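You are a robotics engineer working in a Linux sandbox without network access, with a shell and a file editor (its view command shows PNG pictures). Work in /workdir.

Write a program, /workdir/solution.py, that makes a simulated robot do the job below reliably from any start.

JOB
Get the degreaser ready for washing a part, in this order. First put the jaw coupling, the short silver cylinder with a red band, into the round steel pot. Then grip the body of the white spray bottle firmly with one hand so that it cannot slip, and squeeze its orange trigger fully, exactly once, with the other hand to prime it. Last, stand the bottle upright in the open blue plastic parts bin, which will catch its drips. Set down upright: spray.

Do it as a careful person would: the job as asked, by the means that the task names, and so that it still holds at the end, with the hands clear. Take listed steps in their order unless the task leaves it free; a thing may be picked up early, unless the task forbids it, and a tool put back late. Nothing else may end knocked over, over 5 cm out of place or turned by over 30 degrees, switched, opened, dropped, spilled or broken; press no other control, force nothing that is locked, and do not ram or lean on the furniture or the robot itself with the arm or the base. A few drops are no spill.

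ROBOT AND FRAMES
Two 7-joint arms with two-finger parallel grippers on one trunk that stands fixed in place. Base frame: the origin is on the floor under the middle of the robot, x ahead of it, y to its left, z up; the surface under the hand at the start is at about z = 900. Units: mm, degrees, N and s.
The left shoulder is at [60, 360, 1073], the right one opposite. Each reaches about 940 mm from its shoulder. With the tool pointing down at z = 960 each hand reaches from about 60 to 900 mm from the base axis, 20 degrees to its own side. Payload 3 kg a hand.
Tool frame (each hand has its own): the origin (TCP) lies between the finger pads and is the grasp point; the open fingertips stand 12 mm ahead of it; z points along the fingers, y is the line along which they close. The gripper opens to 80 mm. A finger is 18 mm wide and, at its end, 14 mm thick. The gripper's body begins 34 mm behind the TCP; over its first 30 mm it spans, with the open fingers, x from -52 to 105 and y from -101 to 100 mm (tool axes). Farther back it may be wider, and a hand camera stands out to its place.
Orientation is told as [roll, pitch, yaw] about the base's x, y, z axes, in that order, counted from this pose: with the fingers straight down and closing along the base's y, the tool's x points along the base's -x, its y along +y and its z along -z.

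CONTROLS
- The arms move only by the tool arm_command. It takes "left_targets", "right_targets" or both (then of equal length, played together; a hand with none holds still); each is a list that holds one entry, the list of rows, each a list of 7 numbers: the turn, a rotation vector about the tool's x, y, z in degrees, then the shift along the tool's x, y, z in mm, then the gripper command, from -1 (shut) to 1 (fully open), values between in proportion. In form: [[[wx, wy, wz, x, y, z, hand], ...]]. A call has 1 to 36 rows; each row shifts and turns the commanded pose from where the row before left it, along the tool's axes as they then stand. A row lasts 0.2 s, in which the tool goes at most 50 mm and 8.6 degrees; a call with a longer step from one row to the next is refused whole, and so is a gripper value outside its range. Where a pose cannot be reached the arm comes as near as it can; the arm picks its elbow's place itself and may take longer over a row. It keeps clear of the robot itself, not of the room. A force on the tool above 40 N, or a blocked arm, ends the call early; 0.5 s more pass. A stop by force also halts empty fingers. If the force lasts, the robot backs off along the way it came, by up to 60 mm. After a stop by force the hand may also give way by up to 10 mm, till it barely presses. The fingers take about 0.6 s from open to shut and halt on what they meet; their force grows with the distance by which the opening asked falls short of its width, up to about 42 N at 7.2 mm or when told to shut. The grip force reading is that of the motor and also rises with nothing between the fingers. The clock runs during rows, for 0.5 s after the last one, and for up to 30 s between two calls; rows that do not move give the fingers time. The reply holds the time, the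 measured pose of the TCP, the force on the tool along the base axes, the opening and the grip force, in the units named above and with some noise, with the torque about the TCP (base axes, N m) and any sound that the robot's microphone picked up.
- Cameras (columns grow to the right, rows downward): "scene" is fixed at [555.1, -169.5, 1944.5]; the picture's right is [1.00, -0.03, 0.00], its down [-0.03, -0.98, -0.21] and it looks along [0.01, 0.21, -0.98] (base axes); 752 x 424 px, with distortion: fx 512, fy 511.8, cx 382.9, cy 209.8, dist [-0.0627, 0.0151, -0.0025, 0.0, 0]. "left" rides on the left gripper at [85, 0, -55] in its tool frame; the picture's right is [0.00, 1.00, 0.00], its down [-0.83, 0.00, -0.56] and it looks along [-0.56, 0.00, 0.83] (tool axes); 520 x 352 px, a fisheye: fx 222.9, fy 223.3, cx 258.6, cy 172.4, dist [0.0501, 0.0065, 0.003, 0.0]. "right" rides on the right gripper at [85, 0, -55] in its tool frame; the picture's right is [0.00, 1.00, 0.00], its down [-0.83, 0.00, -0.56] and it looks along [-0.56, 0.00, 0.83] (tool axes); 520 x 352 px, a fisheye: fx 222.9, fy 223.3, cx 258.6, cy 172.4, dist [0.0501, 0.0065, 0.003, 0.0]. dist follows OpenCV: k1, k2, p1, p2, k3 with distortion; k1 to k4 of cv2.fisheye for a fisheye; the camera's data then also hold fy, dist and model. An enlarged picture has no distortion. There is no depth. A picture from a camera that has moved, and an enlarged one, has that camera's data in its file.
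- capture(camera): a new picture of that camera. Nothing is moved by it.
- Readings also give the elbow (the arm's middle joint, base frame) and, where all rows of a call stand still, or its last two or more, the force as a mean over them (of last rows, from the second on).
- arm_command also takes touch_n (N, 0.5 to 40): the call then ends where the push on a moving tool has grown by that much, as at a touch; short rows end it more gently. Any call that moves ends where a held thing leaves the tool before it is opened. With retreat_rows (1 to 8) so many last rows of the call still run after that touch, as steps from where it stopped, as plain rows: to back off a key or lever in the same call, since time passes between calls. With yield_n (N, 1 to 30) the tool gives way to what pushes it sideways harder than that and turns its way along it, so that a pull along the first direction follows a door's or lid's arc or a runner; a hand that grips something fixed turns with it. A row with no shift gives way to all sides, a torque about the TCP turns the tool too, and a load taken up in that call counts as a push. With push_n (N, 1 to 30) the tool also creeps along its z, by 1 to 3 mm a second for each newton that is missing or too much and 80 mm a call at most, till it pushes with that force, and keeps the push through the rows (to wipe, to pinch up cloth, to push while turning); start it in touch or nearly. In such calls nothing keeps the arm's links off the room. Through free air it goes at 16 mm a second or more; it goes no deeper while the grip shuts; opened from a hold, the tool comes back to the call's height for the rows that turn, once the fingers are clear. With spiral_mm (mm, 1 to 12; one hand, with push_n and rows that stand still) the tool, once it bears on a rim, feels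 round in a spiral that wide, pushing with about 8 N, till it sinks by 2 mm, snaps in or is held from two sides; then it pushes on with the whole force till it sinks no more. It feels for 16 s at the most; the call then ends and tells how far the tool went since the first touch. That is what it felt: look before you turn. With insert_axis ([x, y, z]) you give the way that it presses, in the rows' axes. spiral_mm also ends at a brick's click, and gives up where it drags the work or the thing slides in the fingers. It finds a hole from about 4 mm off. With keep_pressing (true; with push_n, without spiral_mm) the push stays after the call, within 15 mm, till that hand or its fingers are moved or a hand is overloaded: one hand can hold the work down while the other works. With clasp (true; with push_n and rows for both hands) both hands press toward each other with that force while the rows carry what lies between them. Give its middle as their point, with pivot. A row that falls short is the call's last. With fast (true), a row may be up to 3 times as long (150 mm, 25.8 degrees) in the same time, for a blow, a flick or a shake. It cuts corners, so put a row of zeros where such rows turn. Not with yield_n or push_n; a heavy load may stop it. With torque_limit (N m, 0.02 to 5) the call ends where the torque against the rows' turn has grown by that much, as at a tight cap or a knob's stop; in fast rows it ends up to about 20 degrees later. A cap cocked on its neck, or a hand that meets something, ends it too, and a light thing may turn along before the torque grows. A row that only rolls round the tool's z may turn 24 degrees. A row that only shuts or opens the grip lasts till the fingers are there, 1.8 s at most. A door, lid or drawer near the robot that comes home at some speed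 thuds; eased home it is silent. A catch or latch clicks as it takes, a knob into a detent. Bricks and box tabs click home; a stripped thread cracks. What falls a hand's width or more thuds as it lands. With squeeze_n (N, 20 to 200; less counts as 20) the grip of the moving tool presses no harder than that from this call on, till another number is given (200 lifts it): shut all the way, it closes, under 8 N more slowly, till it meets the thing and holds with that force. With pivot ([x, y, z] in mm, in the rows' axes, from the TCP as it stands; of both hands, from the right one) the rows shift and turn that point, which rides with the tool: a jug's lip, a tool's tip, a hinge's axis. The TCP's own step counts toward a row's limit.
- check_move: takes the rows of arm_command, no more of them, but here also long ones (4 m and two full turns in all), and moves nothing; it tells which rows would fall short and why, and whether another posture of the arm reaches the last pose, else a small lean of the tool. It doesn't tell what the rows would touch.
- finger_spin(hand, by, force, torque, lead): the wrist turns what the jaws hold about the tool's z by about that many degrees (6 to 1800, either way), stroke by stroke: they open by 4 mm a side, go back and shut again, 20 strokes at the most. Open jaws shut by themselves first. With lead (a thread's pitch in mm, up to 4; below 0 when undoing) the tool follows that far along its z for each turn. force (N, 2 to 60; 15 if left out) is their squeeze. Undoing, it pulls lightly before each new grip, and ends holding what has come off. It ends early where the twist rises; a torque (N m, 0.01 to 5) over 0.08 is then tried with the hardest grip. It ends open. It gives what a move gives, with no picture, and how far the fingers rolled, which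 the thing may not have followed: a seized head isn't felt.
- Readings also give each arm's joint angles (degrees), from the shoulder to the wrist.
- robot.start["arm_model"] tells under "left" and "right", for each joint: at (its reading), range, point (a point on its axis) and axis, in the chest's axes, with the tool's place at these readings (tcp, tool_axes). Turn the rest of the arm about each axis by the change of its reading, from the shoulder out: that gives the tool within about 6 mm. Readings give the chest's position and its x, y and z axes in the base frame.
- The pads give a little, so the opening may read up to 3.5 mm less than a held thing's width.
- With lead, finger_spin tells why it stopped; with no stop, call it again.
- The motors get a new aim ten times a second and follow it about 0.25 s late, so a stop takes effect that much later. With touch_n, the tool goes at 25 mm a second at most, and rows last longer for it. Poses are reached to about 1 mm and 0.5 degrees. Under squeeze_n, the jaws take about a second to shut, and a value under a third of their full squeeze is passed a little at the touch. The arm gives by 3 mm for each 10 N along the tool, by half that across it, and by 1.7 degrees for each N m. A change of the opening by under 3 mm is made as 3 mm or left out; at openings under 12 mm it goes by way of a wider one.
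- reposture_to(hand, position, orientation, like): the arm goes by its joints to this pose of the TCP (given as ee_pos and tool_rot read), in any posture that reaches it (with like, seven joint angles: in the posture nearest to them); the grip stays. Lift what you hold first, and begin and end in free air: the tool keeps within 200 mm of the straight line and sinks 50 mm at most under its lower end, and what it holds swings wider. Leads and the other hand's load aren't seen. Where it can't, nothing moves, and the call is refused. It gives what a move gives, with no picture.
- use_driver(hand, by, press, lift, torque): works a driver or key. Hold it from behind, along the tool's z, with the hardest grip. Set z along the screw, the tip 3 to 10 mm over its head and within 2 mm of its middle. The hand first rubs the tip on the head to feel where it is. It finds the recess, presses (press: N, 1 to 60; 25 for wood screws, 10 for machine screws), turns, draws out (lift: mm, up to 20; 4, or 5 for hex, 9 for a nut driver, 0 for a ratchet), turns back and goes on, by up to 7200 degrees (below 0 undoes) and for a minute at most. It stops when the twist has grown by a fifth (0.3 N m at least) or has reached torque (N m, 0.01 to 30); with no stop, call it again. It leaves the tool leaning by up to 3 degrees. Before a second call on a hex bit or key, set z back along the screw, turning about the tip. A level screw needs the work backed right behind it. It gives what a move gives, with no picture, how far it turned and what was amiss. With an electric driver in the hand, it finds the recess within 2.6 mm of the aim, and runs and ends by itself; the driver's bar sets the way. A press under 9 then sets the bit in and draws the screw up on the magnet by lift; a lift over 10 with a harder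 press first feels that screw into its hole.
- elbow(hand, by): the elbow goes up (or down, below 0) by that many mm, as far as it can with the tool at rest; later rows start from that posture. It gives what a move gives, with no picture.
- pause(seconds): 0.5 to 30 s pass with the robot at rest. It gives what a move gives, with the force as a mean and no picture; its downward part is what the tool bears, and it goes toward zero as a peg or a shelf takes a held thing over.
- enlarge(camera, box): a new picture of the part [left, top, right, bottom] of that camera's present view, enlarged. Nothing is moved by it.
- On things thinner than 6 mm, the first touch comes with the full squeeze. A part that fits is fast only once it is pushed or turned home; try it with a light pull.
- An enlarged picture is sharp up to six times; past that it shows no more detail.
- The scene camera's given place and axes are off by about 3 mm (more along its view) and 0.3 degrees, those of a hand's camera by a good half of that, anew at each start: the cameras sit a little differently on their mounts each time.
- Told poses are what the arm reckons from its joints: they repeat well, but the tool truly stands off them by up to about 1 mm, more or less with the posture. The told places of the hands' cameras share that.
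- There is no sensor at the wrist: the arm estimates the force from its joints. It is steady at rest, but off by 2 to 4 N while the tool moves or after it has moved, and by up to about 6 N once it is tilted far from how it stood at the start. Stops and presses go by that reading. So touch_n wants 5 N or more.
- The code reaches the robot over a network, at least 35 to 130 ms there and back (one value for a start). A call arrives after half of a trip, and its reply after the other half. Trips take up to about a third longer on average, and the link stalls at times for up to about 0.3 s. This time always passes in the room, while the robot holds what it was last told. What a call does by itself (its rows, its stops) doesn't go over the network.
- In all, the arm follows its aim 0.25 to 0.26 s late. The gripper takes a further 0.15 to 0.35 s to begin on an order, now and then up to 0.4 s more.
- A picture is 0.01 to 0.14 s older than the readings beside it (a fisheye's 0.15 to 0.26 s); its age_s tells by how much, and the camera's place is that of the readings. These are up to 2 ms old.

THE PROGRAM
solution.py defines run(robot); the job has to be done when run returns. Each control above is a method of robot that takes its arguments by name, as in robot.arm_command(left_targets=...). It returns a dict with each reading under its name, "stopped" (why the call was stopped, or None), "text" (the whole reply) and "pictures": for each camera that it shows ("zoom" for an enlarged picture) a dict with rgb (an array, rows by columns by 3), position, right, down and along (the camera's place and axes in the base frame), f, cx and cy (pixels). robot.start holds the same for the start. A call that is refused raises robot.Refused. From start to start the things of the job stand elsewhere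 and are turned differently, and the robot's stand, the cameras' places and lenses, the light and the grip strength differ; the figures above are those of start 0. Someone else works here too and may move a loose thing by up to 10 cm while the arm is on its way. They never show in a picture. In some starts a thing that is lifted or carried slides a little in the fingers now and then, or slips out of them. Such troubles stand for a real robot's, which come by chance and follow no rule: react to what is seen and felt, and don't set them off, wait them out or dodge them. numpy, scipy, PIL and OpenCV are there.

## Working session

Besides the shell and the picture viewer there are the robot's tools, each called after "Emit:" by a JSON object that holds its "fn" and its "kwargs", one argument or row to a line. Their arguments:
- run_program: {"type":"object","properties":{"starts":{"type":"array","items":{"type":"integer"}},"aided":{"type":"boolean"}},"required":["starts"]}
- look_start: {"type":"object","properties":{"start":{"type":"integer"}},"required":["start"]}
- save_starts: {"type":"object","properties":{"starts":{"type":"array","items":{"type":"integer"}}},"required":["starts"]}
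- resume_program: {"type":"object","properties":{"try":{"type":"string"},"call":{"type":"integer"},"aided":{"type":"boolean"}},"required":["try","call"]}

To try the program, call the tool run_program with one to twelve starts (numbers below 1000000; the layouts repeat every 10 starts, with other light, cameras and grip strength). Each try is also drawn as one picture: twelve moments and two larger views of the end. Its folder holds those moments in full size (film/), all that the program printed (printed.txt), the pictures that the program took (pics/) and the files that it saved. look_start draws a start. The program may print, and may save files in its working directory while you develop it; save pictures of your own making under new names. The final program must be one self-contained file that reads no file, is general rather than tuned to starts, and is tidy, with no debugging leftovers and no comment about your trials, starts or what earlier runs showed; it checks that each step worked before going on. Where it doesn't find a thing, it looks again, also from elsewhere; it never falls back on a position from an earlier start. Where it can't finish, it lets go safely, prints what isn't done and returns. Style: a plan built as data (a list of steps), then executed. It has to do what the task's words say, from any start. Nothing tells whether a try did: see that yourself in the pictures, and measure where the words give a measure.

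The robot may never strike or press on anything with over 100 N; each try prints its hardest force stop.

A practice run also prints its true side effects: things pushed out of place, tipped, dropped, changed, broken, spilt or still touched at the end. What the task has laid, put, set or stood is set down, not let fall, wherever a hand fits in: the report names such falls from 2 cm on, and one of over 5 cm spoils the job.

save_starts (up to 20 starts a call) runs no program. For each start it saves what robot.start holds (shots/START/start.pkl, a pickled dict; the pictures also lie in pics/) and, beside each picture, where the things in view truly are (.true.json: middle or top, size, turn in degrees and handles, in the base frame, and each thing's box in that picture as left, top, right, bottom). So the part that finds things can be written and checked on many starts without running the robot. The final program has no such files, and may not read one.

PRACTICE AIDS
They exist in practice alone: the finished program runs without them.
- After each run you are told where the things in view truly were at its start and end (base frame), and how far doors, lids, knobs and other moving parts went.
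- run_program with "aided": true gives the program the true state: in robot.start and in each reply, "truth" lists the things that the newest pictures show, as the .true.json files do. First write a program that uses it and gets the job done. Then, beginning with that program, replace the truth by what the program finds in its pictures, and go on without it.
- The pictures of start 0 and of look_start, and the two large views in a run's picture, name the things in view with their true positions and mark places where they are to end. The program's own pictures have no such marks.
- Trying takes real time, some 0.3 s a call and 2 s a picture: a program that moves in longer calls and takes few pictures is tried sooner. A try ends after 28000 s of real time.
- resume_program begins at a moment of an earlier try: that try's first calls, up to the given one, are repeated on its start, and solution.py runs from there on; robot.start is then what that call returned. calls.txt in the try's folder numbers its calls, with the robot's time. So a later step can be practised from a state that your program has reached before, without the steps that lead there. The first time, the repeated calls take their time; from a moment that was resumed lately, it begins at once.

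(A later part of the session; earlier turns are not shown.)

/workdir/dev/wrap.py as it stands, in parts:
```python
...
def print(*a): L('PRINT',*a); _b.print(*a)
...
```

```bash
cd /workdir/runs && for s in 34 37; do echo "=== $s"; grep -E "CARRY|PRIME|STOP|heard|shut|Setback|False|leant|inhand" 016_start$s/log.txt | cut -c1-150 | head -70; done
```

```text
=== 34
[ 13    11] CARRY coupling right coupling turn 0 tilt 90 over 150 [711.0, -270.0, 900.0, 15.0] -> [629.0, -41.0, 906.0, 30.0] pot
[ 20    28] track right coupling False [711.0, -269.0, 900.0, 0.0] err [92.5, -0.8, 0.0, 0.0] tilt 0 tcp z 999.1
[ 20    28] PRINT Setback: the coupling is no longer where it was
[ 35    42] CARRY coupling right coupling turn 0 tilt 90 over 150 [616.0, -270.0, 900.0, 30.0] -> [629.0, -42.0, 906.0, 45.0] pot
[ 46    66]   inhand [2.0, 0.0, -26.0, 0.0] z 953.7 w 51.8
[ 46    66] shut right 51.8 38.3
[ 49    74] shut right 37.8 38.0
[ 51    81]   inhand [1.0, -0.0, -30.0, 0.0] z 1065.1 w 37.8
[ 74   108] CARRY bottle right neck turn -48 tilt 9 over 0 [792.0, -147.0, 900.0, 104.0] -> [525.0, -150.0, 900.0, 120.0] None
[ 94   151]   inhand [2.0, 2.0, -55.0, 0.0] z 1090.3 w 30.1
[ 94   151] shut right 30.1 38.0
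[113   176] PRIME right body turn 0 tilt 30 over 150 | left trigger turn -90 tilt 15 over 150
[131   208] shut right 55.5 37.6
[131   208] PRINT Setback: no clear way to the bottle
[137   214] changes False [('pot', 'err [-2.2, -4.0, 0.0, 0.0] tilt 0'), ('bottle', 'err [-5.4, 3.8, 0.0, 9.2] tilt 0'), ('bin', 'err [1.0, -5.5, 0.0,
[147   227] CARRY bottle right head turn 180 tilt 54 over 0 [523.0, -155.0, 900.0, 120.0] -> [525.0, 165.0, 900.0, -100.0] None
[165   267]   inhand [6.0, -0.0, -126.0, 0.0] z 1160.9 w 23.9
[165   267] shut right 23.9 38.2
[166   269] STOP stopped in row 4 (right hand): the held thing left the tool; the commanded pose is now the measured one
[166   269]   inhand [-1.0, 2.0, -157.0, 0.0] z 1191.8 w 0.0
[166   269] PRINT Setback: the right hand was stopped in row 4 (right hand): the held thing left the tool; the commanded pose is now the measured one
[173   276] changes False [('pot', 'err [-1.8, -4.0, 0.0, 0.0] tilt 0'), ('bottle', 'err [1.4, -5.6, 0.0, 1.7] tilt 0'), ('bin', 'err [1.0, -5.5, 0.0,
[183   286] CARRY bottle left head turn 180 tilt 54 over 150 [520.0, -148.0, 900.0, 119.0] -> [480.0, 165.0, 900.0, -120.0] None
[201   331]   inhand [8.0, 1.0, -126.0, 0.0] z 1160.6 w 23.9
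[201   331] shut left 23.9 37.8
[202   332] STOP stopped in row 4 (left hand): the held thing left the tool; the commanded pose is now the measured one
[202   332]   inhand [7.0, -0.0, -158.0, 0.0] z 1192.8 w 0.0
[202   332] PRINT Setback: the left hand was stopped in row 4 (left hand): the held thing left the tool; the commanded pose is now the measured one
[209   340] changes False [('pot', 'err [-1.7, -4.1, 0.0, 0.0] tilt 0'), ('bottle', 'err [-0.3, 1.3, 0.0, -0.5] tilt 0'), ('bin', 'err [1.0, -5.5, 0.0
[219   350] CARRY bottle right head turn 180 tilt 54 over 0 [518.0, -146.0, 900.0, 120.0] -> [525.0, 165.0, 900.0, -100.0] None
[236   393]   inhand [7.0, -0.0, -126.0, 0.0] z 1160.6 w 23.9
[236   393] shut right 23.9 38.2
[256   426] PRIME left body turn 0 tilt 30 over 150 | right trigger turn 90 tilt 15 over 150
[274   458] shut left 54.2 37.8
[294   485] heard: click
[294   485] shut right 50.8 37.9
[314   514] CARRY bottle left head turn 0 tilt 42 over 150 [524.0, 162.0, 900.0, -100.0] -> [850.0, 164.0, 904.0, -38.0] bin
[332   545]   inhand [9.0, -0.0, -122.0, 0.0] z 1157.5 w 23.9
[332   545] shut left 23.9 38.2
[334   550] STOP stopped in row 5 (left hand): the held thing left the tool; the commanded pose is now the measured one
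[334   550] heard: thud
[334   550]   inhand [80.0, -18.0, -238.0, 29.0] z 1277.3 w 0.0
[334   550] PRINT Setback: the left hand was stopped in row 5 (left hand): the held thing left the tool; the commanded pose is now the measured one
[341   557] changes False [('pot', 'err [-1.9, -3.3, 0.0, 0.0] tilt 0'), ('bottle', 'err [19.9, 197.2, 5.0, -1.5] tilt 89'), ('bin', 'err [0.5, -3.0, 
[364   609] PRINT Setback: not found: bottle
[368   613] changes False [('pot', 'err [-1.9, -3.3, 0.0, 0.0] tilt 0'), ('bottle', 'err [19.9, 197.2, 5.0, -1.5] tilt 89'), ('bin', 'err [0.5, -3.0, 
[388   659] PRINT Setback: not found: bottle
[392   663] changes False [('pot', 'err [-1.9, -3.3, 0.0, 0.0] tilt 0'), ('bottle', 'err [19.9, 197.2, 5.0, -1.5] tilt 89'), ('bin', 'err [0.5, -3.0, 
[412   710] PRINT Setback: not found: bottle
[416   715] changes False [('pot', 'err [-1.9, -3.3, 0.0, 0.0] tilt 0'), ('bottle', 'err [19.9, 197.2, 5.0, -1.5] tilt 89'), ('bin', 'err [0.5, -3.0, 
[436   760] PRINT Setback: not found: bottle
[440   765] changes False [('pot', 'err [-1.9, -3.3, 0.0, 0.0] tilt 0'), ('bottle', 'err [19.9, 197.2, 5.0, -1.5] tilt 89'), ('bin', 'err [0.5, -3.0, 
=== 37
[ 10     8] CARRY bottle left neck turn 48 tilt 9 over 150 [569.0, -211.0, 900.0, -58.0] -> [615.0, 75.0, 900.0, 20.0] None
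[ 30    56]   inhand [5.0, -3.0, -55.0, 1.0] z 1090.3 w 30.2
[ 30    56] shut left 30.2 45.4
[ 31    57]   inhand [0.0, -2.0, -64.0, 4.0] z 1122.4 w 30.0
[ 32    59]   inhand [-2.0, -3.0, -64.0, 6.0] z 1123.5 w 28.8
[ 35    68]   inhand [-4.0, -2.0, -65.0, 8.0] z 1102.6 w 28.8
[ 51    85] CARRY coupling right coupling turn 0 tilt 90 over 150 [743.0, -319.0, 900.0, -30.0] -> [689.0, -194.0, 906.0, -15.0] pot
[ 58   102] track right coupling False [747.0, -318.0, 900.0, 0.0] err [45.0, 43.0, 0.0, 0.0] tilt 0 tcp z 999.4
[ 58   102] PRINT Setback: the coupling is no longer where it was
[ 73   115] CARRY coupling right coupling turn 0 tilt 90 over 150 [697.0, -362.0, 900.0, 45.0] -> [689.0, -195.0, 906.0, 60.0] pot
[ 84   139]   inhand [3.0, -0.0, -27.0, 0.0] z 954.8 w 51.8
[ 84   139] shut right 51.8 45.1
[ 87   147]   inhand [-0.0, 0.0, -27.0, 0.0] z 955.0 w 37.9
[ 87   147] shut right 37.9 44.7
[ 88   149] STOP stopped in row 9 (right hand): the held thing left the tool; the commanded pose is now the measured one
[ 88   149]   inhand [3.0, 20.0, -109.0, 0.0] z 1037.3 w 21.8
[ 88   149] PRINT Setback: the right hand was stopped in row 9 (right hand): the held thing left the tool; the commanded pose is now the measured one
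[106   167] CARRY coupling right coupling turn 0 tilt 75 over 150 [673.0, -361.0, 900.0, 45.0] -> [689.0, -194.0, 906.0, 60.0] pot
[118   192]   inhand [3.0, 0.0, -26.0, 0.0] z 954.3 w 53.0
[118   192] shut right 53.0 45.4
[121   200]   inhand [1.0, -0.0, -27.0, 0.0] z 954.7 w 37.9
[121   200] shut right 37.9 44.6
[146   232] PRIME left body turn 0 tilt 30 over 150 | right trigger turn 90 tilt 15 over 150
[164   260] shut left 54.0 45.1
[164   260] PRINT Setback: no clear way to the bottle
[170   266] changes False [('pot', 'err [-6.1, -0.4, 0.0, 0.0] tilt 0'), ('bottle', 'err [-1.3, 0.6, 0.0, -2.2] tilt 0'), ('bin', 'err [-2.7, 1.1, 0.0
[181   278] CARRY bottle left neck turn -81 tilt 20 over 150 [597.0, 58.0, 900.0, 13.0] -> [570.0, 30.0, 900.0, 0.0] None
[201   324]   inhand [5.0, 3.0, -56.0, 0.0] z 1091.4 w 30.0
[201   324] shut left 30.0 45.4
[202   325]   inhand [-2.0, -7.0, -81.0, 9.0] z 1123.1 w 34.3
[209   337] track left bottle False [570.0, 30.0, 900.0, -0.0] err [34.6, -105.0, 3.0, 10.9] tilt 17 tcp z 1131.0
[209   337] PRINT Setback: the bottle doesn't stand where it was set down
[213   339] changes False [('pot', 'err [-6.1, -0.5, 0.0, 0.0] tilt 0'), ('bottle', 'err [31.6, -96.0, -1.0, 11.9] tilt 13'), ('bin', 'err [-2.1, 0.9,
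[221   349] CARRY bottle left head turn 0 tilt 42 over 0 [584.0, 478.0, 900.0, -67.0] -> [570.0, 30.0, 900.0, 0.0] None
[226   374] track left bottle False [584.0, 478.0, 900.0, -67.0] err [56.3, -57.3, -97.0, -45.8] tilt 16 tcp z 1230.4
[226   374] PRINT Setback: the bottle is no longer where it was
[230   375] changes False [('pot', 'err [-6.1, -0.4, 0.0, 0.0] tilt 0'), ('bottle', 'err [56.3, -55.3, -98.0, -45.8] tilt 15'), ('bin', 'err [-2.6, 0.
[238   384] CARRY bottle left head turn 180 tilt 54 over 150 [603.0, 445.0, 900.0, -115.0] -> [525.0, 75.0, 900.0, 140.0] None
[242   408] track left bottle False [603.0, 445.0, 900.0, -115.0] err [-2.2, 67.1, -116.0, 136.0] tilt 15 tcp z 1248.9
[242   408] PRINT Setback: the bottle is no longer where it was
[246   410] changes False [('pot', 'err [-6.2, 0.6, 0.0, 0.0] tilt 0'), ('bottle', 'err [-4.2, 68.1, -116.0, 136.0] tilt 15'), ('bin', 'err [-2.1, 1.0
[249   418] heard: thud
[258   431] PRIME right body turn 0 tilt 30 over 150 | left trigger turn -90 tilt 15 over 150
[263   447] track right bottle False [653.0, 267.0, 900.0, 14.0] err [-32.3, -26.3, 5.0, -63.2] tilt 91 tcp z 1054.7
[263   447] PRINT Setback: the bottle is no longer where it was
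[267   448] changes False [('pot', 'err [-6.1, -0.1, 0.0, 0.0] tilt 0'), ('bottle', 'err [-32.3, -26.3, 5.0, -63.2] tilt 91'), ('bin', 'err [-2.3, 0.6
[279   472] PRIME right body turn 0 tilt 30 over 150 | left trigger turn -90 tilt 15 over 150
[283   486] track right bottle False [651.0, 267.0, 900.0, 14.0] err [-34.1, -26.5, 5.0, -63.4] tilt 91 tcp z 1054.5
[283   486] PRINT Setback: the bottle is no longer where it was
[287   487] changes False [('pot', 'err [-6.1, 0.6, 0.0, 0.0] tilt 0'), ('bottle', 'err [-34.1, -26.5, 5.0, -63.4] tilt 91'), ('bin', 'err [-1.3, 1.3,
```

```bash
cd /workdir/runs && for s in 39 22 26; do echo "=== $s"; grep -E "CARRY|PRIME|STOP|heard|shut|Setback|False|leant|inhand" 016_start$s/log.txt | cut -c1-150 | head -45; done
```

```text
=== 39
[ 11    10] CARRY coupling right coupling turn 0 tilt 75 over 150 [770.0, -252.0, 900.0, 90.0] -> [469.0, 166.0, 906.0, 120.0] pot
[ 18    27] track right coupling False [771.0, -252.0, 900.0, 0.0] err [83.7, -10.2, 0.0, 0.0] tilt 0 tcp z 1000.4
[ 18    27] PRINT Setback: the coupling is no longer where it was
[ 33    41] CARRY coupling right coupling turn 0 tilt 75 over 150 [686.0, -241.0, 900.0, 30.0] -> [469.0, 165.0, 906.0, 60.0] pot
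[ 44    65]   inhand [-1.0, -1.0, -27.0, 0.0] z 955.2 w 37.9
[ 44    65] shut right 37.9 38.0
[ 72   105] CARRY bottle right neck turn 48 tilt 9 over 150 [706.0, -116.0, 900.0, 11.0] -> [525.0, -105.0, 900.0, 80.0] None
[ 92   149]   inhand [5.0, -2.0, -55.0, 0.0] z 1090.1 w 30.3
[ 92   149] shut right 30.3 37.8
[112   178] PRIME right body turn 0 tilt 30 over 150 | left trigger turn -90 tilt 15 over 150
[130   208] shut right 54.5 38.2
[149   232] heard: click
[149   232] shut left 51.1 37.6
[167   258] CARRY bottle left neck turn -81 tilt 20 over 150 [526.0, -101.0, 900.0, 80.0] -> [675.0, 212.0, 904.0, 109.0] bin
[187   290]   inhand [2.0, 2.0, -56.0, 0.0] z 1091.5 w 30.2
[187   290] shut left 30.2 38.1
[190   296] STOP stopped in row 6 (left hand): the held thing left the tool; the commanded pose is now the measured one
[190   296] heard: thud
[190   296]   inhand [159.0, -31.0, -261.0, 81.0] z 1211.9 w 0.0
[190   296] PRINT Setback: the left hand was stopped in row 6 (left hand): the held thing left the tool; the commanded pose is now the measured one
[222   362] PRINT Setback: not found: bottle
[226   367] changes False [('pot', 'err [0.5, 1.7, 0.0, 0.0] tilt 0'), ('bottle', 'err [180.0, 99.9, 5.0, 105.2] tilt 91'), ('bin', 'err [-0.0, 3.3, 0
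[234   379] CARRY bottle left neck turn 81 tilt 20 over 150 [491.0, 147.0, 900.0, -52.0] -> [677.0, 212.0, 904.0, -69.0] bin
[239   392] track left bottle False [491.0, 147.0, 900.0, -52.0] err [-225.5, 215.5, 5.0, -135.4] tilt 91 tcp z 1121.9
[239   392] PRINT Setback: the bottle is no longer where it was
[255   413] CARRY bottle right neck turn 70 tilt 18 over 150 [489.0, 149.0, 900.0, -52.0] -> [677.0, 212.0, 904.0, -69.0] bin
[260   425] track right bottle False [489.0, 149.0, 900.0, -52.0] err [-227.7, 216.6, 5.0, -134.6] tilt 91 tcp z 1118.0
[260   425] PRINT Setback: the bottle is no longer where it was
[264   427] changes False [('pot', 'err [0.4, 2.5, 0.0, 0.0] tilt 0'), ('bottle', 'err [-227.7, 216.6, 5.0, -134.6] tilt 91'), ('bin', 'err [1.6, 2.7,
[287   478] PRINT Setback: not found: bottle
[291   483] changes False [('pot', 'err [0.4, 2.5, 0.0, 0.0] tilt 0'), ('bottle', 'err [-227.7, 216.6, 5.0, -134.6] tilt 91'), ('bin', 'err [1.6, 2.7,
[311   525] PRINT Setback: not found: bottle
[315   530] changes False [('pot', 'err [0.4, 2.5, 0.0, 0.0] tilt 0'), ('bottle', 'err [-227.7, 216.6, 5.0, -134.6] tilt 91'), ('bin', 'err [1.6, 2.7,
[335   571] PRINT Setback: not found: bottle
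[339   575] changes False [('pot', 'err [0.4, 2.5, 0.0, 0.0] tilt 0'), ('bottle', 'err [-227.7, 216.6, 5.0, -134.6] tilt 91'), ('bin', 'err [1.6, 2.7,
=== 22
[ 12    10] CARRY coupling left coupling turn 0 tilt 75 over 0 [705.0, -162.0, 900.0, -30.0] -> [556.0, 322.0, 906.0, 0.0] pot
[ 23    35]   inhand [2.0, 1.0, -27.0, 0.0] z 955.4 w 51.8
[ 23    35] shut left 51.8 43.7
[ 27    48] STOP stopped in row 21 (left hand): the held thing left the tool; the commanded pose is now the measured one
[ 27    48]   inhand [21.0, -20.0, -132.0, 0.0] z 1066.1 w 0.0
[ 27    48] PRINT Setback: the left hand was stopped in row 21 (left hand): the held thing left the tool; the commanded pose is now the measured one
[ 45    65] CARRY bottle left neck turn -70 tilt 18 over 0 [815.0, -139.0, 900.0, 82.0] -> [525.0, -15.0, 900.0, 100.0] None
[ 65   110]   inhand [2.0, 3.0, -56.0, 0.0] z 1090.9 w 30.1
[ 65   110] shut left 30.1 44.3
[ 66   112] STOP stopped in row 4 (left hand): the held thing left the tool; the commanded pose is now the measured one
[ 66   112]   inhand [151.0, -79.0, -170.0, 102.0] z 1124.0 w 0.0
[ 66   112] PRINT Setback: the left hand was stopped in row 4 (left hand): the held thing left the tool; the commanded pose is now the measured one
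[ 97   174] PRINT Setback: not found: bottle
[101   179] changes False [('coupling', 'err [0.2, 0.1, -6.0, 0.0] tilt 0'), ('pot', 'err [-3.0, 0.0, 0.0, 0.0] tilt 0'), ('bottle', 'err [-16.3, 54.3
[122   223] PRINT Setback: not found: bottle
[126   228] changes False [('coupling', 'err [0.2, 0.1, -6.0, 0.0] tilt 0'), ('pot', 'err [-3.0, 0.0, 0.0, 0.0] tilt 0'), ('bottle', 'err [-16.3, 54.3
[146   271] PRINT Setback: not found: bottle
[150   276] changes False [('coupling', 'err [0.2, 0.1, -6.0, 0.0] tilt 0'), ('pot', 'err [-3.0, 0.0, 0.0, 0.0] tilt 0'), ('bottle', 'err [-16.3, 54.3
[170   321] PRINT Setback: not found: bottle
[174   327] changes False [('coupling', 'err [0.2, 0.1, -6.0, 0.0] tilt 0'), ('pot', 'err [-3.0, 0.0, 0.0, 0.0] tilt 0'), ('bottle', 'err [-16.3, 54.3
[194   370] PRINT Setback: not found: bottle
[198   375] changes False [('coupling', 'err [0.2, 0.1, -6.0, 0.0] tilt 0'), ('pot', 'err [-3.0, 0.0, 0.0, 0.0] tilt 0'), ('bottle', 'err [-16.3, 54.3
[218   419] PRINT Setback: not found: bottle
[222   425] changes False [('coupling', 'err [0.2, 0.1, -6.0, 0.0] tilt 0'), ('pot', 'err [-3.0, 0.0, 0.0, 0.0] tilt 0'), ('bottle', 'err [-16.3, 54.3
[242   469] PRINT Setback: not found: bottle
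[246   475] changes False [('coupling', 'err [0.2, 0.1, -6.0, 0.0] tilt 0'), ('pot', 'err [-3.0, 0.0, 0.0, 0.0] tilt 0'), ('bottle', 'err [-16.3, 54.3
=== 26
[ 11    10] CARRY coupling right coupling turn 0 tilt 90 over 0 [769.0, -249.0, 900.0, 15.0] -> [521.0, -26.0, 906.0, 45.0] pot
[ 22    35]   inhand [3.0, 0.0, -27.0, 0.0] z 954.9 w 37.7
[ 22    35] shut right 37.7 43.8
[ 25    43] STOP stopped in row 14 (right hand): the held thing left the tool; the commanded pose is now the measured one
[ 25    43] heard: thud
[ 25    43]   inhand [18.0, -5.0, -138.0, 0.0] z 1065.6 w 0.0
[ 25    43] PRINT Setback: the right hand was stopped in row 14 (right hand): the held thing left the tool; the commanded pose is now the measured one
[ 32    50] changes False [('coupling', 'err [155.3, -160.7, 0.0, 0.0] tilt 0'), ('pot', 'err [-2.1, -3.5, 0.0, 0.0] tilt 0'), ('bottle', 'err [-2.8, 
[ 41    61] CARRY coupling right coupling turn 0 tilt 90 over 150 [612.0, -91.0, 900.0, 120.0] -> [520.0, -25.0, 906.0, 120.0] pot
[ 53    90]   inhand [1.0, 0.0, -26.0, 0.0] z 954.0 w 37.7
[ 53    90] shut right 37.7 43.9
[ 57    98]   inhand [1.0, -1.0, -33.0, 0.0] z 1065.1 w 37.7
[ 64   106] STOP stopped in row 16 (right hand): the held thing left the tool; the commanded pose is now the measured one
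[ 64   106]   inhand [-4.0, 19.0, -80.0, 0.0] z 1013.5 w 0.0
[ 65   107]   inhand [-4.0, 19.0, -113.0, 0.0] z 1047.4 w 0.0
[ 69   108] changes False [('pot', 'err [8.8, 7.8, 0.0, 0.0] tilt 0')]
[ 70   110]   inhand [-3.0, 18.0, -132.0, 0.0] z 1065.7 w 0.0
[ 71   113]   inhand [-183.0, -82.0, -131.0, 0.0] z 1064.9 w 0.0
[ 72   114]   inhand [-185.0, -81.0, -131.0, 0.0] z 1065.0 w 0.0
[ 73   118]   inhand [-3.0, 19.0, -130.0, 0.0] z 1064.4 w 0.0
[ 73   118] PRINT Setback: the coupling has slipped out
[ 87   137] CARRY bottle left neck turn -81 tilt 20 over 0 [716.0, 120.0, 900.0, 4.0] -> [750.0, 300.0, 900.0, 40.0] None
[107   181]   inhand [6.0, 2.0, -56.0, 0.0] z 1091.3 w 30.3
[107   181] shut left 30.3 43.8
[108   182]   inhand [3.0, 3.0, -78.0, 3.0] z 1122.1 w 32.6
[109   185] STOP stopped in row 9 (left hand): the held thing left the tool; the commanded pose is now the measured one
[109   185]   inhand [200.0, 49.0, -196.0, 94.0] z 1123.5 w 0.0
[109   185] PRINT Setback: the left hand was stopped in row 9 (left hand): the held thing left the tool; the commanded pose is now the measured one
[117   195] changes False [('coupling', 'err [0.3, -1.5, -6.0, 0.0] tilt 0'), ('pot', 'err [-3.1, -2.5, 0.0, 0.0] tilt 0'), ('bottle', 'err [-178.2, 2
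[141   250] PRINT Setback: not found: bottle
[145   255] changes False [('coupling', 'err [0.3, -1.5, -6.0, 0.0] tilt 0'), ('pot', 'err [-3.1, -2.5, 0.0, 0.0] tilt 0'), ('bottle', 'err [-178.2, 2
[165   304] PRINT Setback: not found: bottle
[169   311] changes False [('coupling', 'err [0.3, -1.5, -6.0, 0.0] tilt 0'), ('pot', 'err [-3.1, -2.5, 0.0, 0.0] tilt 0'), ('bottle', 'err [-178.2, 2
[189   361] PRINT Setback: not found: bottle
[193   367] changes False [('coupling', 'err [0.3, -1.5, -6.0, 0.0] tilt 0'), ('pot', 'err [-3.1, -2.5, 0.0, 0.0] tilt 0'), ('bottle', 'err [-178.2, 2
[213   416] PRINT Setback: not found: bottle
[217   422] changes False [('coupling', 'err [0.3, -1.5, -6.0, 0.0] tilt 0'), ('pot', 'err [-3.1, -2.5, 0.0, 0.0] tilt 0'), ('bottle', 'err [-178.2, 2
[237   471] PRINT Setback: not found: bottle
[241   477] changes False [('coupling', 'err [0.3, -1.5, -6.0, 0.0] tilt 0'), ('pot', 'err [-3.1, -2.5, 0.0, 0.0] tilt 0'), ('bottle', 'err [-178.2, 2
[261   526] PRINT Setback: not found: bottle
[265   532] changes False [('coupling', 'err [0.3, -1.5, -6.0, 0.0] tilt 0'), ('pot', 'err [-3.1, -2.5, 0.0, 0.0] tilt 0'), ('bottle', 'err [-178.2, 2
```

```bash
cd /workdir/runs && ls; ls 016_start22 016_start22/film | head -40; sed -n 60,70p 016_start22/calls.txt | cut -c1-260; for s in 22 26; do echo "== 013 $s";  grep -E "CARRY|PRIME|STOP|heard|shut|Setback|False|leant|inhand" 013_start$s/log.txt | cut -c1-150 | head -30; done; for s in 35 38; do echo "== 016 $s";  grep -E "CARRY|PRIME|STOP|heard|shut|Setback|False|leant|inhand" 016_start$s/log.txt | cut -c1-150 | head -40; done
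```

```text
002_start3
003_start0
004_start0
005_start9
006_start9
007_start0
007_start10
007_start19
007_start4
007_start5
007_start9
008_start0
008_start19
008_start4
008_start9
009_start1
009_start8
010_start0
010_start2
010_start4
010_start5
010_start6
010_start7
010_start9
011_start0
011_start1
011_start13
011_start16
011_start2
011_start3
011_start4
011_start5
011_start6
011_start7
011_start8
011_start9
012_start4
013_start13
013_start20
013_start21
013_start22
013_start23
013_start24
013_start26
013_start27
013_start28
013_start29
013_start4
013_start5
014_start26
015_start6
016_start22
016_start26
016_start30
016_start31
016_start32
016_start33
016_start34
016_start35
016_start36
016_start37
016_start38
016_start39
016_start22:
calls.txt
film
film.png
log.txt
pics
pics.pkl
printed.txt
solution.py

016_start22/film:
00_0s.png
01_27s.png
02_54s.png
03_92s.png
04_130s.png
05_179s.png
06_219s.png
07_276s.png
08_349s.png
09_425s.png
10_428s.png
11_475s.png
60 104.2 s arm_command
61 105.2 s pause
62 105.3 s capture
63 107.1 s arm_command
64 108.3 s arm_command
65 110.5 s arm_command
66 112.1 s arm_command
67 113.2 s pause
68 114.7 s arm_command
69 117.7 s arm_command
70 120.8 s arm_command
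== 013 22
[ 11    10] CARRY coupling left coupling turn 0 tilt 75 over 0 [704.0, -162.0, 900.0, -30.0] -> [556.0, 322.0, 906.0, 0.0] pot
[ 22    35]   inhand [3.0, 0.0, -27.0, 0.0] z 955.3 w 52.0
[ 22    35] shut left 52.0 43.5
[ 26    47] STOP stopped in row 14 (left hand): the held thing left the tool; the commanded pose is now the measured one
[ 26    47] heard: thud
[ 26    47]   inhand [7.0, -18.0, -138.0, 0.0] z 1065.7 w 0.0
[ 26    47] PRINT Setback: the left hand was stopped in row 14 (left hand): the held thing left the tool; the commanded pose is now the measured one
[ 33    54] changes False [('coupling', 'err [156.0, -382.0, 0.0, 0.0] tilt 0'), ('pot', 'err [-3.1, -0.1, 0.0, 0.0] tilt 0'), ('bottle', 'err [-1.6, 
[ 44    65] CARRY coupling left coupling turn 0 tilt 90 over 150 [544.0, 218.0, 900.0, -75.0] -> [556.0, 322.0, 906.0, -60.0] pot
[ 56    92]   inhand [2.0, -0.0, -26.0, 0.0] z 954.0 w 52.9
[ 56    92] shut left 52.9 44.2
[ 59    99] shut left 38.0 44.1
[ 60   101] STOP stopped in row 8 (left hand): the held thing left the tool; the commanded pose is now the measured one
[ 60   101]   inhand [3.0, 5.0, -100.0, 0.0] z 1027.6 w 0.0
[ 60   101] PRINT Setback: the left hand was stopped in row 8 (left hand): the held thing left the tool; the commanded pose is now the measured one
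[ 67   108] changes False [('coupling', 'err [-2.5, 4.9, 0.0, 0.0] tilt 0'), ('pot', 'err [-3.0, 0.0, 0.0, 0.0] tilt 0'), ('bottle', 'err [-2.0, 3.6, 
[ 78   121] CARRY coupling left coupling turn 0 tilt 90 over 150 [546.0, 215.0, 900.0, -75.0] -> [556.0, 322.0, 906.0, -60.0] pot
[ 90   147]   inhand [1.0, 1.0, -26.0, 0.0] z 954.3 w 53.4
[ 90   147] shut left 53.4 44.0
[ 93   154]   inhand [6.0, 0.0, -27.0, 0.0] z 955.0 w 38.0
[ 93   154] shut left 38.0 43.7
[104   173]   inhand [6.0, 0.0, -31.0, 1.0] z 965.9 w 37.7
[120   187] PRIME right body turn 0 tilt 30 over 150 | left trigger turn -90 tilt 15 over 0
[137   216] shut right 54.3 44.5
[157   241] heard: click
[157   241] shut left 50.6 43.5
[176   268] PRINT Setback: found no way to reach the things
[180   288] changes False [('pot', 'err [-3.5, -0.1, 0.0, 0.0] tilt 0'), ('bottle', 'err [-1.6, 2.8, 0.0, 0.7] tilt 0'), ('bin', 'err [-0.1, -0.9, 0.0
[187   293] PRINT Setback: found no way to reach the things
[191   316] changes False [('pot', 'err [-3.5, -0.1, 0.0, 0.0] tilt 0'), ('bottle', 'err [-2.0, 3.2, 0.0, 0.3] tilt 0'), ('bin', 'err [-0.4, -1.3, 0.0
== 013 26
[ 10     9] CARRY coupling right coupling turn 0 tilt 90 over 0 [769.0, -249.0, 900.0, 0.0] -> [521.0, -25.0, 906.0, 30.0] pot
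[ 17    26] track right coupling False [772.0, -249.0, 900.0, 0.0] err [-90.3, -8.2, 0.0, 0.0] tilt 0 tcp z 999.6
[ 17    26] PRINT Setback: the coupling is no longer where it was
[ 31    40] CARRY coupling right coupling turn 0 tilt 75 over 0 [858.0, -243.0, 900.0, 0.0] -> [520.0, -25.0, 906.0, 30.0] pot
[ 42    65]   inhand [1.0, -1.0, -27.0, 1.0] z 954.9 w 37.7
[ 42    65] shut right 37.7 44.2
[ 43    69]   inhand [1.0, 0.0, -32.0, 2.0] z 1064.9 w 37.7
[ 52    87]   inhand [0.0, -0.0, -36.0, 3.0] z 970.5 w 37.7
[ 68   104] PRIME left body turn 0 tilt 30 over 150 | right trigger turn 90 tilt 15 over 150
[ 82   128] STOP stopped in row 5 (left hand): the arm was blocked; the commanded pose is now the measured one
[ 82   128] PRINT Setback: touched something on the way to the bottle's body
[ 87   132] changes False [('pot', 'err [-2.3, -3.4, 0.0, 0.0] tilt 0'), ('bottle', 'err [0.3, -1.7, 0.0, -2.0] tilt 0'), ('bin', 'err [-2.1, -6.8, 0.
[ 96   144] PRIME left body turn 0 tilt 30 over 150 | right trigger turn 90 tilt 15 over 150
[113   174] shut left 54.0 44.2
[133   202] heard: click
[133   202] shut right 51.1 43.5
[152   231] CARRY bottle left neck turn -70 tilt 18 over 150 [718.0, 118.0, 900.0, 5.0] -> [504.0, 313.0, 904.0, 318.0] bin
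[172   266]   inhand [5.0, 2.0, -56.0, 1.0] z 1090.6 w 30.3
[172   266] shut left 30.3 44.0
[180   276] changes False [('bin', 'err [-0.5, -4.7, 0.0, -0.0] tilt 0')]
== 016 35
[ 11    10] CARRY coupling right coupling turn 0 tilt 90 over 150 [630.0, -126.0, 900.0, 30.0] -> [641.0, 27.0, 906.0, 45.0] pot
[ 22    34]   inhand [2.0, 0.0, -26.0, 0.0] z 954.1 w 38.5
[ 22    34] shut right 38.5 28.4
[ 24    39] STOP stopped in row 6 (right hand): the held thing left the tool; the commanded pose is now the measured one
[ 24    39] heard: thud
[ 24    39]   inhand [48.0, 22.0, -137.0, 0.0] z 1064.8 w 0.0
[ 24    39] PRINT Setback: the right hand was stopped in row 6 (right hand): the held thing left the tool; the commanded pose is now the measured one
[ 41    56] CARRY coupling left coupling turn 0 tilt 90 over 150 [571.0, -134.0, 900.0, -60.0] -> [641.0, 26.0, 906.0, -45.0] pot
[ 52    81]   inhand [-1.0, 0.0, -26.0, 0.0] z 953.9 w 38.2
[ 52    81] shut left 38.2 28.8
[ 53    85]   inhand [-1.0, -0.0, -31.0, 0.0] z 1064.9 w 37.8
[ 59    91] track left pot False [641.0, 29.0, 900.0, 0.0] err [-1.0, -1.5, 0.0, 0.0] tilt 0 tcp z 1054.4
[ 64    93] changes False [('pot', 'err [-1.0, -1.5, 0.0, 0.0] tilt 0')]
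[ 65    96]   inhand [-1.0, 0.0, -37.0, 0.0] z 1065.6 w 37.8
[ 69   101] track left pot False [641.0, 29.0, 900.0, 0.0] err [-1.0, -1.5, 0.0, 0.0] tilt 0 tcp z 1064.6
[ 73   102] changes False [('pot', 'err [-1.0, -1.5, 0.0, 0.0] tilt 0')]
[ 78   111] track left pot False [641.0, 29.0, 900.0, 0.0] err [-1.0, -1.5, 0.0, 0.0] tilt 0 tcp z 1065.7
[ 82   112] changes False [('pot', 'err [-1.0, -1.5, 0.0, 0.0] tilt 0')]
[ 86   124] PRINT Setback: the coupling couldn't be set down where it was meant to go
[ 94   134] changes False [('coupling', 'err [0.4, -1.2, 0.0, 0.0] tilt 0'), ('pot', 'err [-1.0, -1.5, 0.0, 0.0] tilt 0'), ('bottle', 'err [7.3, -8.6,
[103   144] CARRY coupling right coupling turn 0 tilt 90 over 150 [571.0, -134.0, 900.0, 45.0] -> [642.0, 27.0, 906.0, 60.0] pot
[115   168]   inhand [4.0, 1.0, -26.0, 0.0] z 953.9 w 38.5
[115   168] shut right 38.5 28.3
[119   175]   inhand [3.0, 1.0, -31.0, 1.0] z 1066.2 w 37.8
[141   201] PRIME right body turn 0 tilt 30 over 150 | left trigger turn -90 tilt 15 over 150
[159   229] shut right 54.4 29.1
[179   255] heard: click
[179   255] shut left 50.8 28.6
[197   282] CARRY bottle left head turn 0 tilt 42 over 0 [762.0, -127.0, 900.0, 3.0] -> [816.0, 237.0, 904.0, 330.0] bin
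[214   308]   inhand [4.0, 0.0, -123.0, 0.0] z 1157.8 w 24.1
[214   308] shut left 24.1 28.9
[222   318] changes False [('bin', 'err [3.7, -2.9, 0.0, 3.9] tilt 0')]
== 016 38
[ 13    11] CARRY coupling left coupling turn 0 tilt 90 over 150 [652.0, 135.0, 900.0, -60.0] -> [613.0, 271.0, 906.0, -45.0] pot
[ 24    37]   inhand [-1.0, 0.0, -26.0, 0.0] z 954.5 w 52.8
[ 24    37] shut left 52.8 43.3
[ 26    43] STOP stopped in row 8 (left hand): the held thing left the tool; the commanded pose is now the measured one
[ 26    43] heard: thud
[ 26    43]   inhand [-3.0, 12.0, -137.0, 0.0] z 1064.7 w 0.0
[ 26    43] PRINT Setback: the left hand was stopped in row 8 (left hand): the held thing left the tool; the commanded pose is now the measured one
[ 42    61] CARRY coupling left coupling turn 0 tilt 90 over 150 [547.0, 82.0, 900.0, 0.0] -> [614.0, 271.0, 906.0, 15.0] pot
[ 54    87]   inhand [1.0, -0.0, -26.0, 0.0] z 954.1 w 37.8
[ 54    87] shut left 37.8 42.4
[ 55    89] STOP stopped in row 7 (left hand): the held thing left the tool; the commanded pose is now the measured one
[ 55    89]   inhand [0.0, 17.0, -83.0, 0.0] z 1011.4 w 0.0
[ 55    89] PRINT Setback: the left hand was stopped in row 7 (left hand): the held thing left the tool; the commanded pose is now the measured one
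[ 62    96] changes False [('coupling', 'err [0.1, -16.9, 0.0, 0.0] tilt 0'), ('pot', 'err [2.9, 0.4, 0.0, 0.0] tilt 0'), ('bottle', 'err [6.6, 4.5, 0
[ 71   106] CARRY coupling left coupling turn 0 tilt 75 over 150 [547.0, 98.0, 900.0, 0.0] -> [614.0, 272.0, 906.0, 15.0] pot
[ 83   131]   inhand [-0.0, 0.0, -27.0, 0.0] z 954.7 w 37.8
[ 83   131] shut left 37.8 42.9
[ 88   140]   inhand [-0.0, -0.0, -33.0, 0.0] z 1054.4 w 37.8
[108   164] PRIME right body turn 0 tilt 30 over 150 | left trigger turn -90 tilt 15 over 0
[125   191] shut right 54.2 43.0
[145   216] heard: click
[145   216] shut left 51.1 42.3
[164   242] CARRY bottle left head turn 0 tilt 42 over 150 [760.0, 95.0, 900.0, 35.0] -> [878.0, 327.0, 904.0, 374.0] bin
[182   271]   inhand [3.0, 0.0, -122.0, 0.0] z 1157.1 w 24.1
[182   271] shut left 24.1 42.7
[190   282] changes False [('bin', 'err [4.2, 1.3, 0.0, -0.2] tilt 0')]
```

View /workdir/runs/016_start22/film.png

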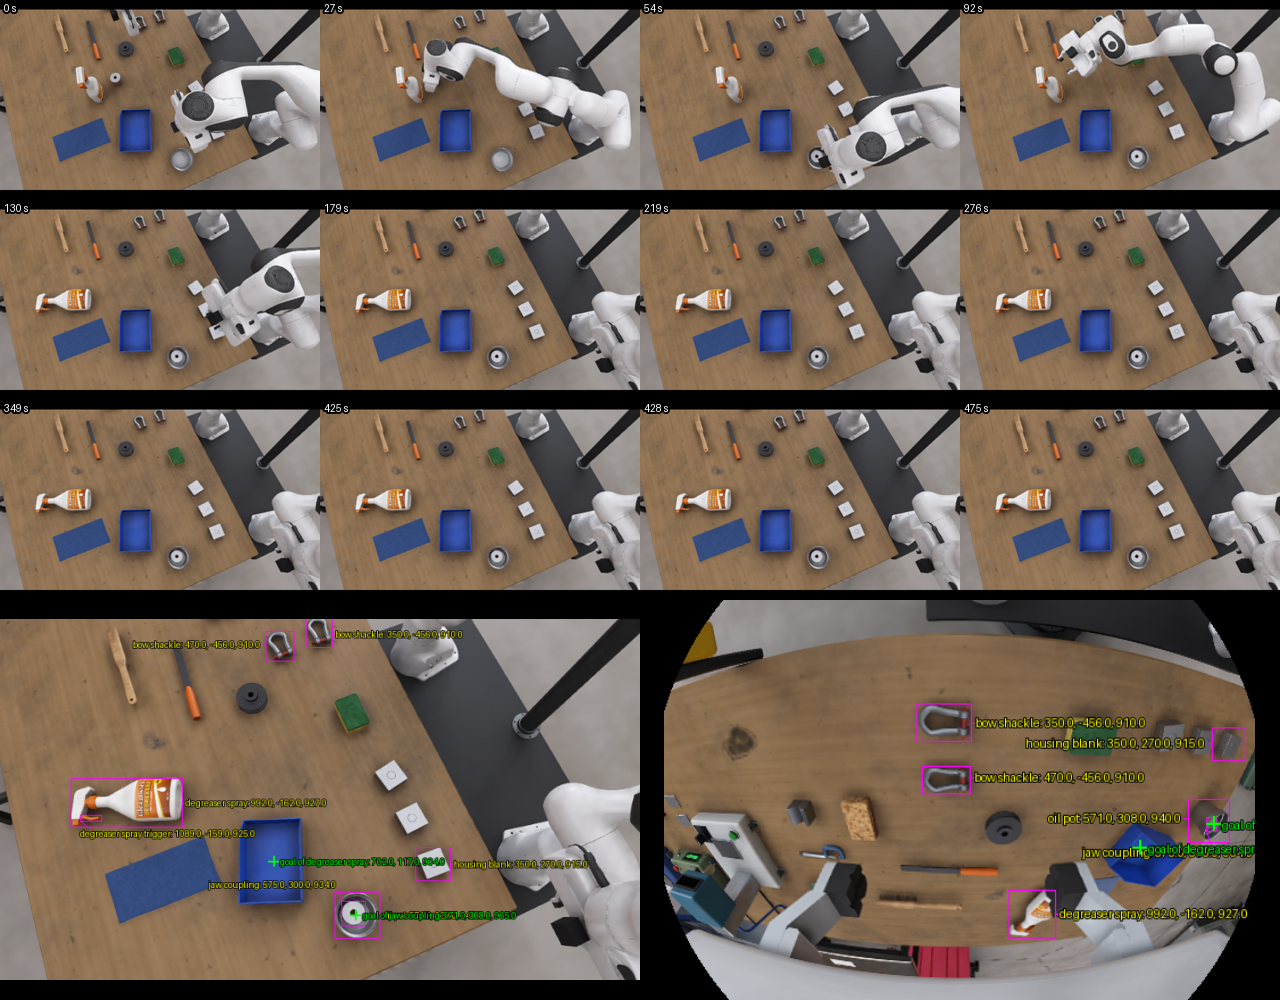

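```bash
cd /workdir && cat > dev/slips.py <<'E'
import sys,re,glob
for f in sorted(sum((glob.glob(f'runs/{p}*/log.txt') for p in sys.argv[1:]),[])):
    out=[];cur=None
    for l in open(f):
        t=l[12:].strip()
        if t.startswith('CARRY'):
            w=t.split(); cur=dict(n=f'{w[3][:4]}{w[5]}/{w[7]}>{w[-1][:3]}',first=None,last=None,ev='',w=0); out.append(cur)
        elif t.startswith('PRIME'): cur=None; out.append(dict(n='PRIME',first=None,ev=''))
        elif cur is None: continue
        elif t.startswith('inhand'):
            v=eval(re.search(r'\[.*?\]',t)[0]); z=float(re.search(r'z ([\d.]+)',t)[1]); w=float(t.split()[-1])
            if cur['first'] is None: cur['first']=v; cur['z0']=z
            if w>12 and 'OUT' not in cur['ev']: cur['last']=v
            elif 'OUT' in cur['ev'] and '@' not in cur['ev']: cur['ev']+=f'@{z-cur["z0"]:.0f} t{v[3]:.0f}'
        elif t.startswith('shut'): cur['w']=t.split()[2]
        elif 'left the tool' in t and t.startswith('STOP'): cur['ev']+='OUT'
    s=[]
    for c in out:
        if c['n']=='PRIME': s.append('P')
        elif c['first'] is not None:
            d=c['first'][2]-c['last'][2] if c['last'] else 0
            s.append(f"{c['n']}[w{c['w']}{f' slid{d:.0f}' if d>2 else ''} {c['ev']}]".replace(' ]',']'))
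    print(f.split('/')[1],' '.join(s))
E
python dev/slips.py 010 011 012 013 016
```

```text
010_start0 P
010_start2 P
010_start4 P
010_start5 P
010_start6 
010_start7 P
010_start9 
011_start0 coup0/90>pot[w38.0] head180/54>Non[w23.9] head0/42>Non[w23.9] P neck-81/20>bin[w30.4] head0/42>bin[w23.9]
011_start1 coup0/90>pot[w37.7] P neck70/18>bin[w30.3]
011_start13 coup0/90>pot[w37.8] head180/54>Non[w24.1] head0/42>Non[w24.1 OUT@34 t1] P P P P P
011_start16 coup0/90>pot[w37.8 slid4] P neck-70/18>bin[w30.4]
011_start2 coup0/75>pot[w52.0] head0/42>Non[w24.0] P neck-81/20>bin[w30.2]
011_start3 coup0/90>pot[w38.0] head180/54>Non[w23.9] P neck-81/20>bin[w30.2]
011_start4 coup0/90>pot[w37.9] neck-48/9>Non[w30.1] P head180/54>bin[w23.9]
011_start5 coup0/75>pot[w37.8] P head0/42>bin[w24.0] neck58/13>Non[w30.3] neck-70/18>bin[w30.0]
011_start6 coup0/90>pot[w37.9 OUT@107 t0] coup0/75>pot[w53.1 OUT@49 t0] coup0/90>pot[w37.9] P neck-70/18>bin[w30.0 slid7]
011_start7 neck48/9>Non[w29.9] coup0/90>pot[w37.9 slid4] P neck-81/20>bin[w30.2]
011_start8 coup0/75>pot[w38.0] P neck-81/20>bin[w30.4]
011_start9 coup0/90>pot[w38.0] P neck-81/20>bin[w30.2]
013_start13 coup0/90>pot[w37.8 slid5] head180/54>Non[w24.1] P neck-81/20>bin[w30.5]
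013_start20 coup0/90>pot[w38.0] head180/54>Non[w23.9] P neck-81/20>bin[w30.0]
013_start21 coup0/90>pot[w37.9] P neck81/20>bin[w30.3]
013_start22 coup0/75>pot[w52.0 OUT@110 t0] coup0/90>pot[w38.0 OUT@74 t0] coup0/90>pot[w38.0 slid5] P
013_start23 coup0/90>pot[w38.0 OUT@113 t0] coup0/90>pot[w38.0] head180/54>Non[w24.0] P neck-81/20>bin[w30.4 slid7]
013_start24 coup0/90>pot[w38.0] neck-48/9>Non[w30.3] P head180/54>bin[w24.1]
013_start26 coup0/75>pot[w37.7 slid9] P P neck-70/18>bin[w30.3]
013_start27 neck48/9>Non[w30.0] coup0/90>pot[w37.7] neck70/18>Non[w30.0] P neck-81/20>bin[w30.0]
013_start28 coup0/90>Non[w53.0] coup0/75>pot[w37.9 OUT@61 t0] coup0/75>pot[w37.9] P neck-81/20>bin[w30.6]
013_start29 coup0/75>pot[w37.8] neck70/18>Non[w30.4] P neck-81/20>bin[w30.4]
013_start4 coup0/90>pot[w37.9] neck-48/9>Non[w30.2] P head180/54>bin[w23.9]
013_start5 coup0/90>pot[w52.2] P head0/42>bin[w24.0] neck58/13>Non[w30.3] neck-81/20>bin[w30.0]
016_start22 coup0/75>pot[w51.8 OUT@111 t0] neck-70/18>Non[w30.1 OUT@33 t102]
016_start26 coup0/90>pot[w37.7 OUT@111 t0] coup0/90>pot[w37.7 slid7 OUT@60 t0] neck-81/20>Non[w30.3 slid22 OUT@32 t94]
016_start30 coup0/90>pot[w38.0] head180/54>Non[w24.1] P neck-81/20>bin[w30.2]
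016_start31 coup0/90>pot[w37.8] neck81/20>Non[w30.2] P
016_start32 coup0/75>pot[w37.8] P head0/42>bin[w23.9]
016_start33 coup0/90>pot[w38.0 slid4] head180/54>Non[w23.9] P neck-81/20>bin[w30.4]
016_start34 coup0/90>pot[w37.8 slid4] neck-48/9>Non[w30.1] P head180/54>Non[w23.9 OUT@31 t0] head180/54>Non[w23.9 OUT@32 t0] head180/54>Non[w23.9] P head0/42>bin[w23.9 OUT@120 t29]
016_start35 coup0/90>pot[w38.5 OUT@111 t0] coup0/90>pot[w38.2 slid11] coup0/90>pot[w38.5 slid5] P head0/42>bin[w24.1]
016_start36 coup0/90>pot[w38.0] neck58/13>Non[w30.2] P neck-70/18>bin[w30.2]
016_start37 neck48/9>Non[w30.2 slid10] coup0/90>pot[w37.9 OUT@82 t0] coup0/75>pot[w37.9] P neck-81/20>Non[w30.0 slid25] P P
016_start38 coup0/90>pot[w52.8 OUT@110 t0] coup0/90>pot[w37.8 OUT@57 t0] coup0/75>pot[w37.8 slid6] P head0/42>bin[w24.1]
016_start39 coup0/75>pot[w37.9] neck48/9>Non[w30.3] P neck-81/20>bin[w30.2 OUT@120 t81]
```

```bash
cd /workdir && sed -n '/\[181/,/\[213/p' runs/016_start37/log.txt | cut -c1-170; sed -n '/\[ 87/,/\[117/p' runs/016_start26/log.txt | cut -c1-170; cat dev/pp.py
```

```text
[181   278] survey pot [687.0, -197.0, 900.0, 0.0] err [-6.1, -0.5, 0.0, 0.0] tilt 0
[181   278] survey bottle [597.0, 58.0, 900.0, 13.0] err [-2.4, -0.2, 0.0, -0.5] tilt 0
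[181   278] survey bin [716.0, 250.0, 900.0, 55.0] err [-2.1, 0.9, 0.0, 0.7] tilt 0
[181   278]   cpu 4.6 joints [[-1.0, -52.0, -8.0, 129.0, -6.0, 103.0, -7.0], [1.0, -52.0, -8.0, 129.0, -7.0, 103.0, -6.0]]
[181   278] CARRY bottle left neck turn -81 tilt 20 over 150 [597.0, 58.0, 900.0, 13.0] -> [570.0, 30.0, 900.0, 0.0] None
[183   303] move left [558.0, 157.0, 1279.0, -68.0, 20.0] off 1.5 dq 0.0 w 57.8
[184   305] move left [558.0, 157.0, 1122.0, -68.0, 20.0] off 0.7 dq 3.0 w 57.8
[186   306] track left bottle True [600.0, 57.0, 900.0, 14.0] err [0.9, -1.8, 0.0, 0.9] tilt 0 tcp z 1121.5
[189   309] track left bottle True [600.0, 57.0, 900.0, 14.0] err [0.6, -1.2, 0.0, 1.2] tilt 0 tcp z 1109.6
[192   312] track left bottle True [599.0, 58.0, 900.0, 14.0] err [0.2, -0.0, 0.0, 1.0] tilt 0 tcp z 1099.3
[195   315] track left bottle True [599.0, 59.0, 900.0, 13.0] err [0.0, 0.9, 0.0, -0.0] tilt 0 tcp z 1090.7
[196   317] feel left left 0.8 z 1084.3 w 57.8 [2.5, 2.5, 0.9]
[198   318] track left bottle True [599.0, 59.0, 900.0, 14.0] err [0.3, 0.7, 0.0, 1.0] tilt 0 tcp z 1084.4
[201   324]   inhand [5.0, 3.0, -56.0, 0.0] z 1091.4 w 30.0
[201   324] shut left 30.0 45.4
[202   325]   inhand [-2.0, -7.0, -81.0, 9.0] z 1123.1 w 34.3
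[204   329] feel left left 36.9 z 1119.9 w 34.1 [2.2, 0.9, -3.7]
[207   336] move left [553.0, 135.0, 1132.0, -81.0, 20.0] off 1.2 dq 1.0 w 41.0
[209   337] track left bottle False [570.0, 30.0, 900.0, -0.0] err [34.6, -105.0, 3.0, 10.9] tilt 17 tcp z 1131.0
[209   337] PRINT Setback: the bottle doesn't stand where it was set down
[213   339] changes False [('pot', 'err [-6.1, -0.5, 0.0, 0.0] tilt 0'), ('bottle', 'err [31.6, -96.0, -1.0, 11.9] tilt 13'), ('bin', 'err [-2.1, 0.9, 0.0, 0.7] tilt 0')]
[ 87   137] survey coupling [510.0, -37.0, 900.0, 0.0] err [0.3, -1.5, -6.0, 0.0] tilt 0
[ 87   137] survey pot [513.0, -33.0, 900.0, 0.0] err [-3.1, -2.5, 0.0, 0.0] tilt 0
[ 87   137] survey bottle [716.0, 120.0, 900.0, 4.0] err [-2.7, -2.0, 0.0, 0.5] tilt 0
[ 87   137] survey bin [501.0, 307.0, 900.0, 102.0] err [-1.2, -4.9, 0.0, 0.5] tilt 0
[ 87   137]   cpu 4.9 joints [[0.0, -52.0, -8.0, 129.0, -6.0, 103.0, -6.0], [-0.0, -52.0, -8.0, 129.0, -6.0, 103.0, -6.0]]
[ 87   137] CARRY bottle left neck turn -81 tilt 20 over 0 [716.0, 120.0, 900.0, 4.0] -> [750.0, 300.0, 900.0, 40.0] None
[ 89   162] move left [693.0, 223.0, 1129.0, -77.0, 20.0] off 0.8 dq 4.0 w 58.1
[ 92   164] track left bottle True [716.0, 122.0, 900.0, 4.0] err [-2.7, 0.1, 0.0, 0.8] tilt 0 tcp z 1121.0
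[ 95   166] track left bottle True [716.0, 123.0, 900.0, 3.0] err [-2.7, 1.1, 0.0, 0.4] tilt 0 tcp z 1109.7
[ 98   169] track left bottle True [716.0, 123.0, 900.0, 3.0] err [-2.7, 1.3, 0.0, 0.2] tilt 0 tcp z 1099.8
[101   172] track left bottle True [716.0, 125.0, 900.0, 2.0] err [-2.7, 2.8, 0.0, -0.7] tilt 0 tcp z 1091.0
[102   174] feel left left 0.9 z 1083.2 w 58.1 [1.5, 0.1, 1.1]
[104   175] track left bottle True [716.0, 125.0, 900.0, 3.0] err [-2.7, 2.9, 0.0, 0.4] tilt 0 tcp z 1083.3
[107   181]   inhand [6.0, 2.0, -56.0, 0.0] z 1091.3 w 30.3
[107   181] shut left 30.3 43.8
[108   182]   inhand [3.0, 3.0, -78.0, 3.0] z 1122.1 w 32.6
[109   185] STOP stopped in row 9 (left hand): the held thing left the tool; the commanded pose is now the measured one
[109   185]   inhand [200.0, 49.0, -196.0, 94.0] z 1123.5 w 0.0
[109   185] move left [748.0, 302.0, 1123.0, -41.0, 20.0] off 66.6 dq 13.0 w 0.0
[109   185] PRINT Setback: the left hand was stopped in row 9 (left hand): the held thing left the tool; the commanded pose is now the measured one
[113   194] move left [677.0, 323.0, 1133.0, -55.0, 20.0] off 1.0 dq 0.0 w 41.1
[117   195] changes False [('coupling', 'err [0.3, -1.5, -6.0, 0.0] tilt 0'), ('pot', 'err [-3.1, -2.5, 0.0, 0.0] tilt 0'), ('bottle', 'err [-178.2, 23.2, 5.0, -29.7] til
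# pp.py run_folder out.png call,call,... : a sheet of the program's pictures
import sys,pickle,cv2,numpy as np
P=pickle.load(open(sys.argv[1]+'/pics.pkl','rb')); want=list(map(int,sys.argv[3].split(',')))
ims=[]
for n,k,kw,pics,T in P:
    if n in want:
        for c,p in pics.items():
            im=cv2.imdecode(p['rgb'],1)[...,::-1].copy(); im=cv2.resize(im,(520,int(im.shape[0]*520/im.shape[1]))); 
            pad=np.zeros((352,520,3),np.uint8); pad[:min(352,len(im))]=im[:352]
            cv2.putText(pad,f'{n} {c}',(5,20),0,0.6,(0,255,255),2); ims.append(pad)
while len(ims)%3: ims.append(np.zeros_like(ims[0]))
cv2.imwrite(sys.argv[2],np.vstack([np.hstack(ims[i:i+3]) for i in range(0,len(ims),3)]))
```

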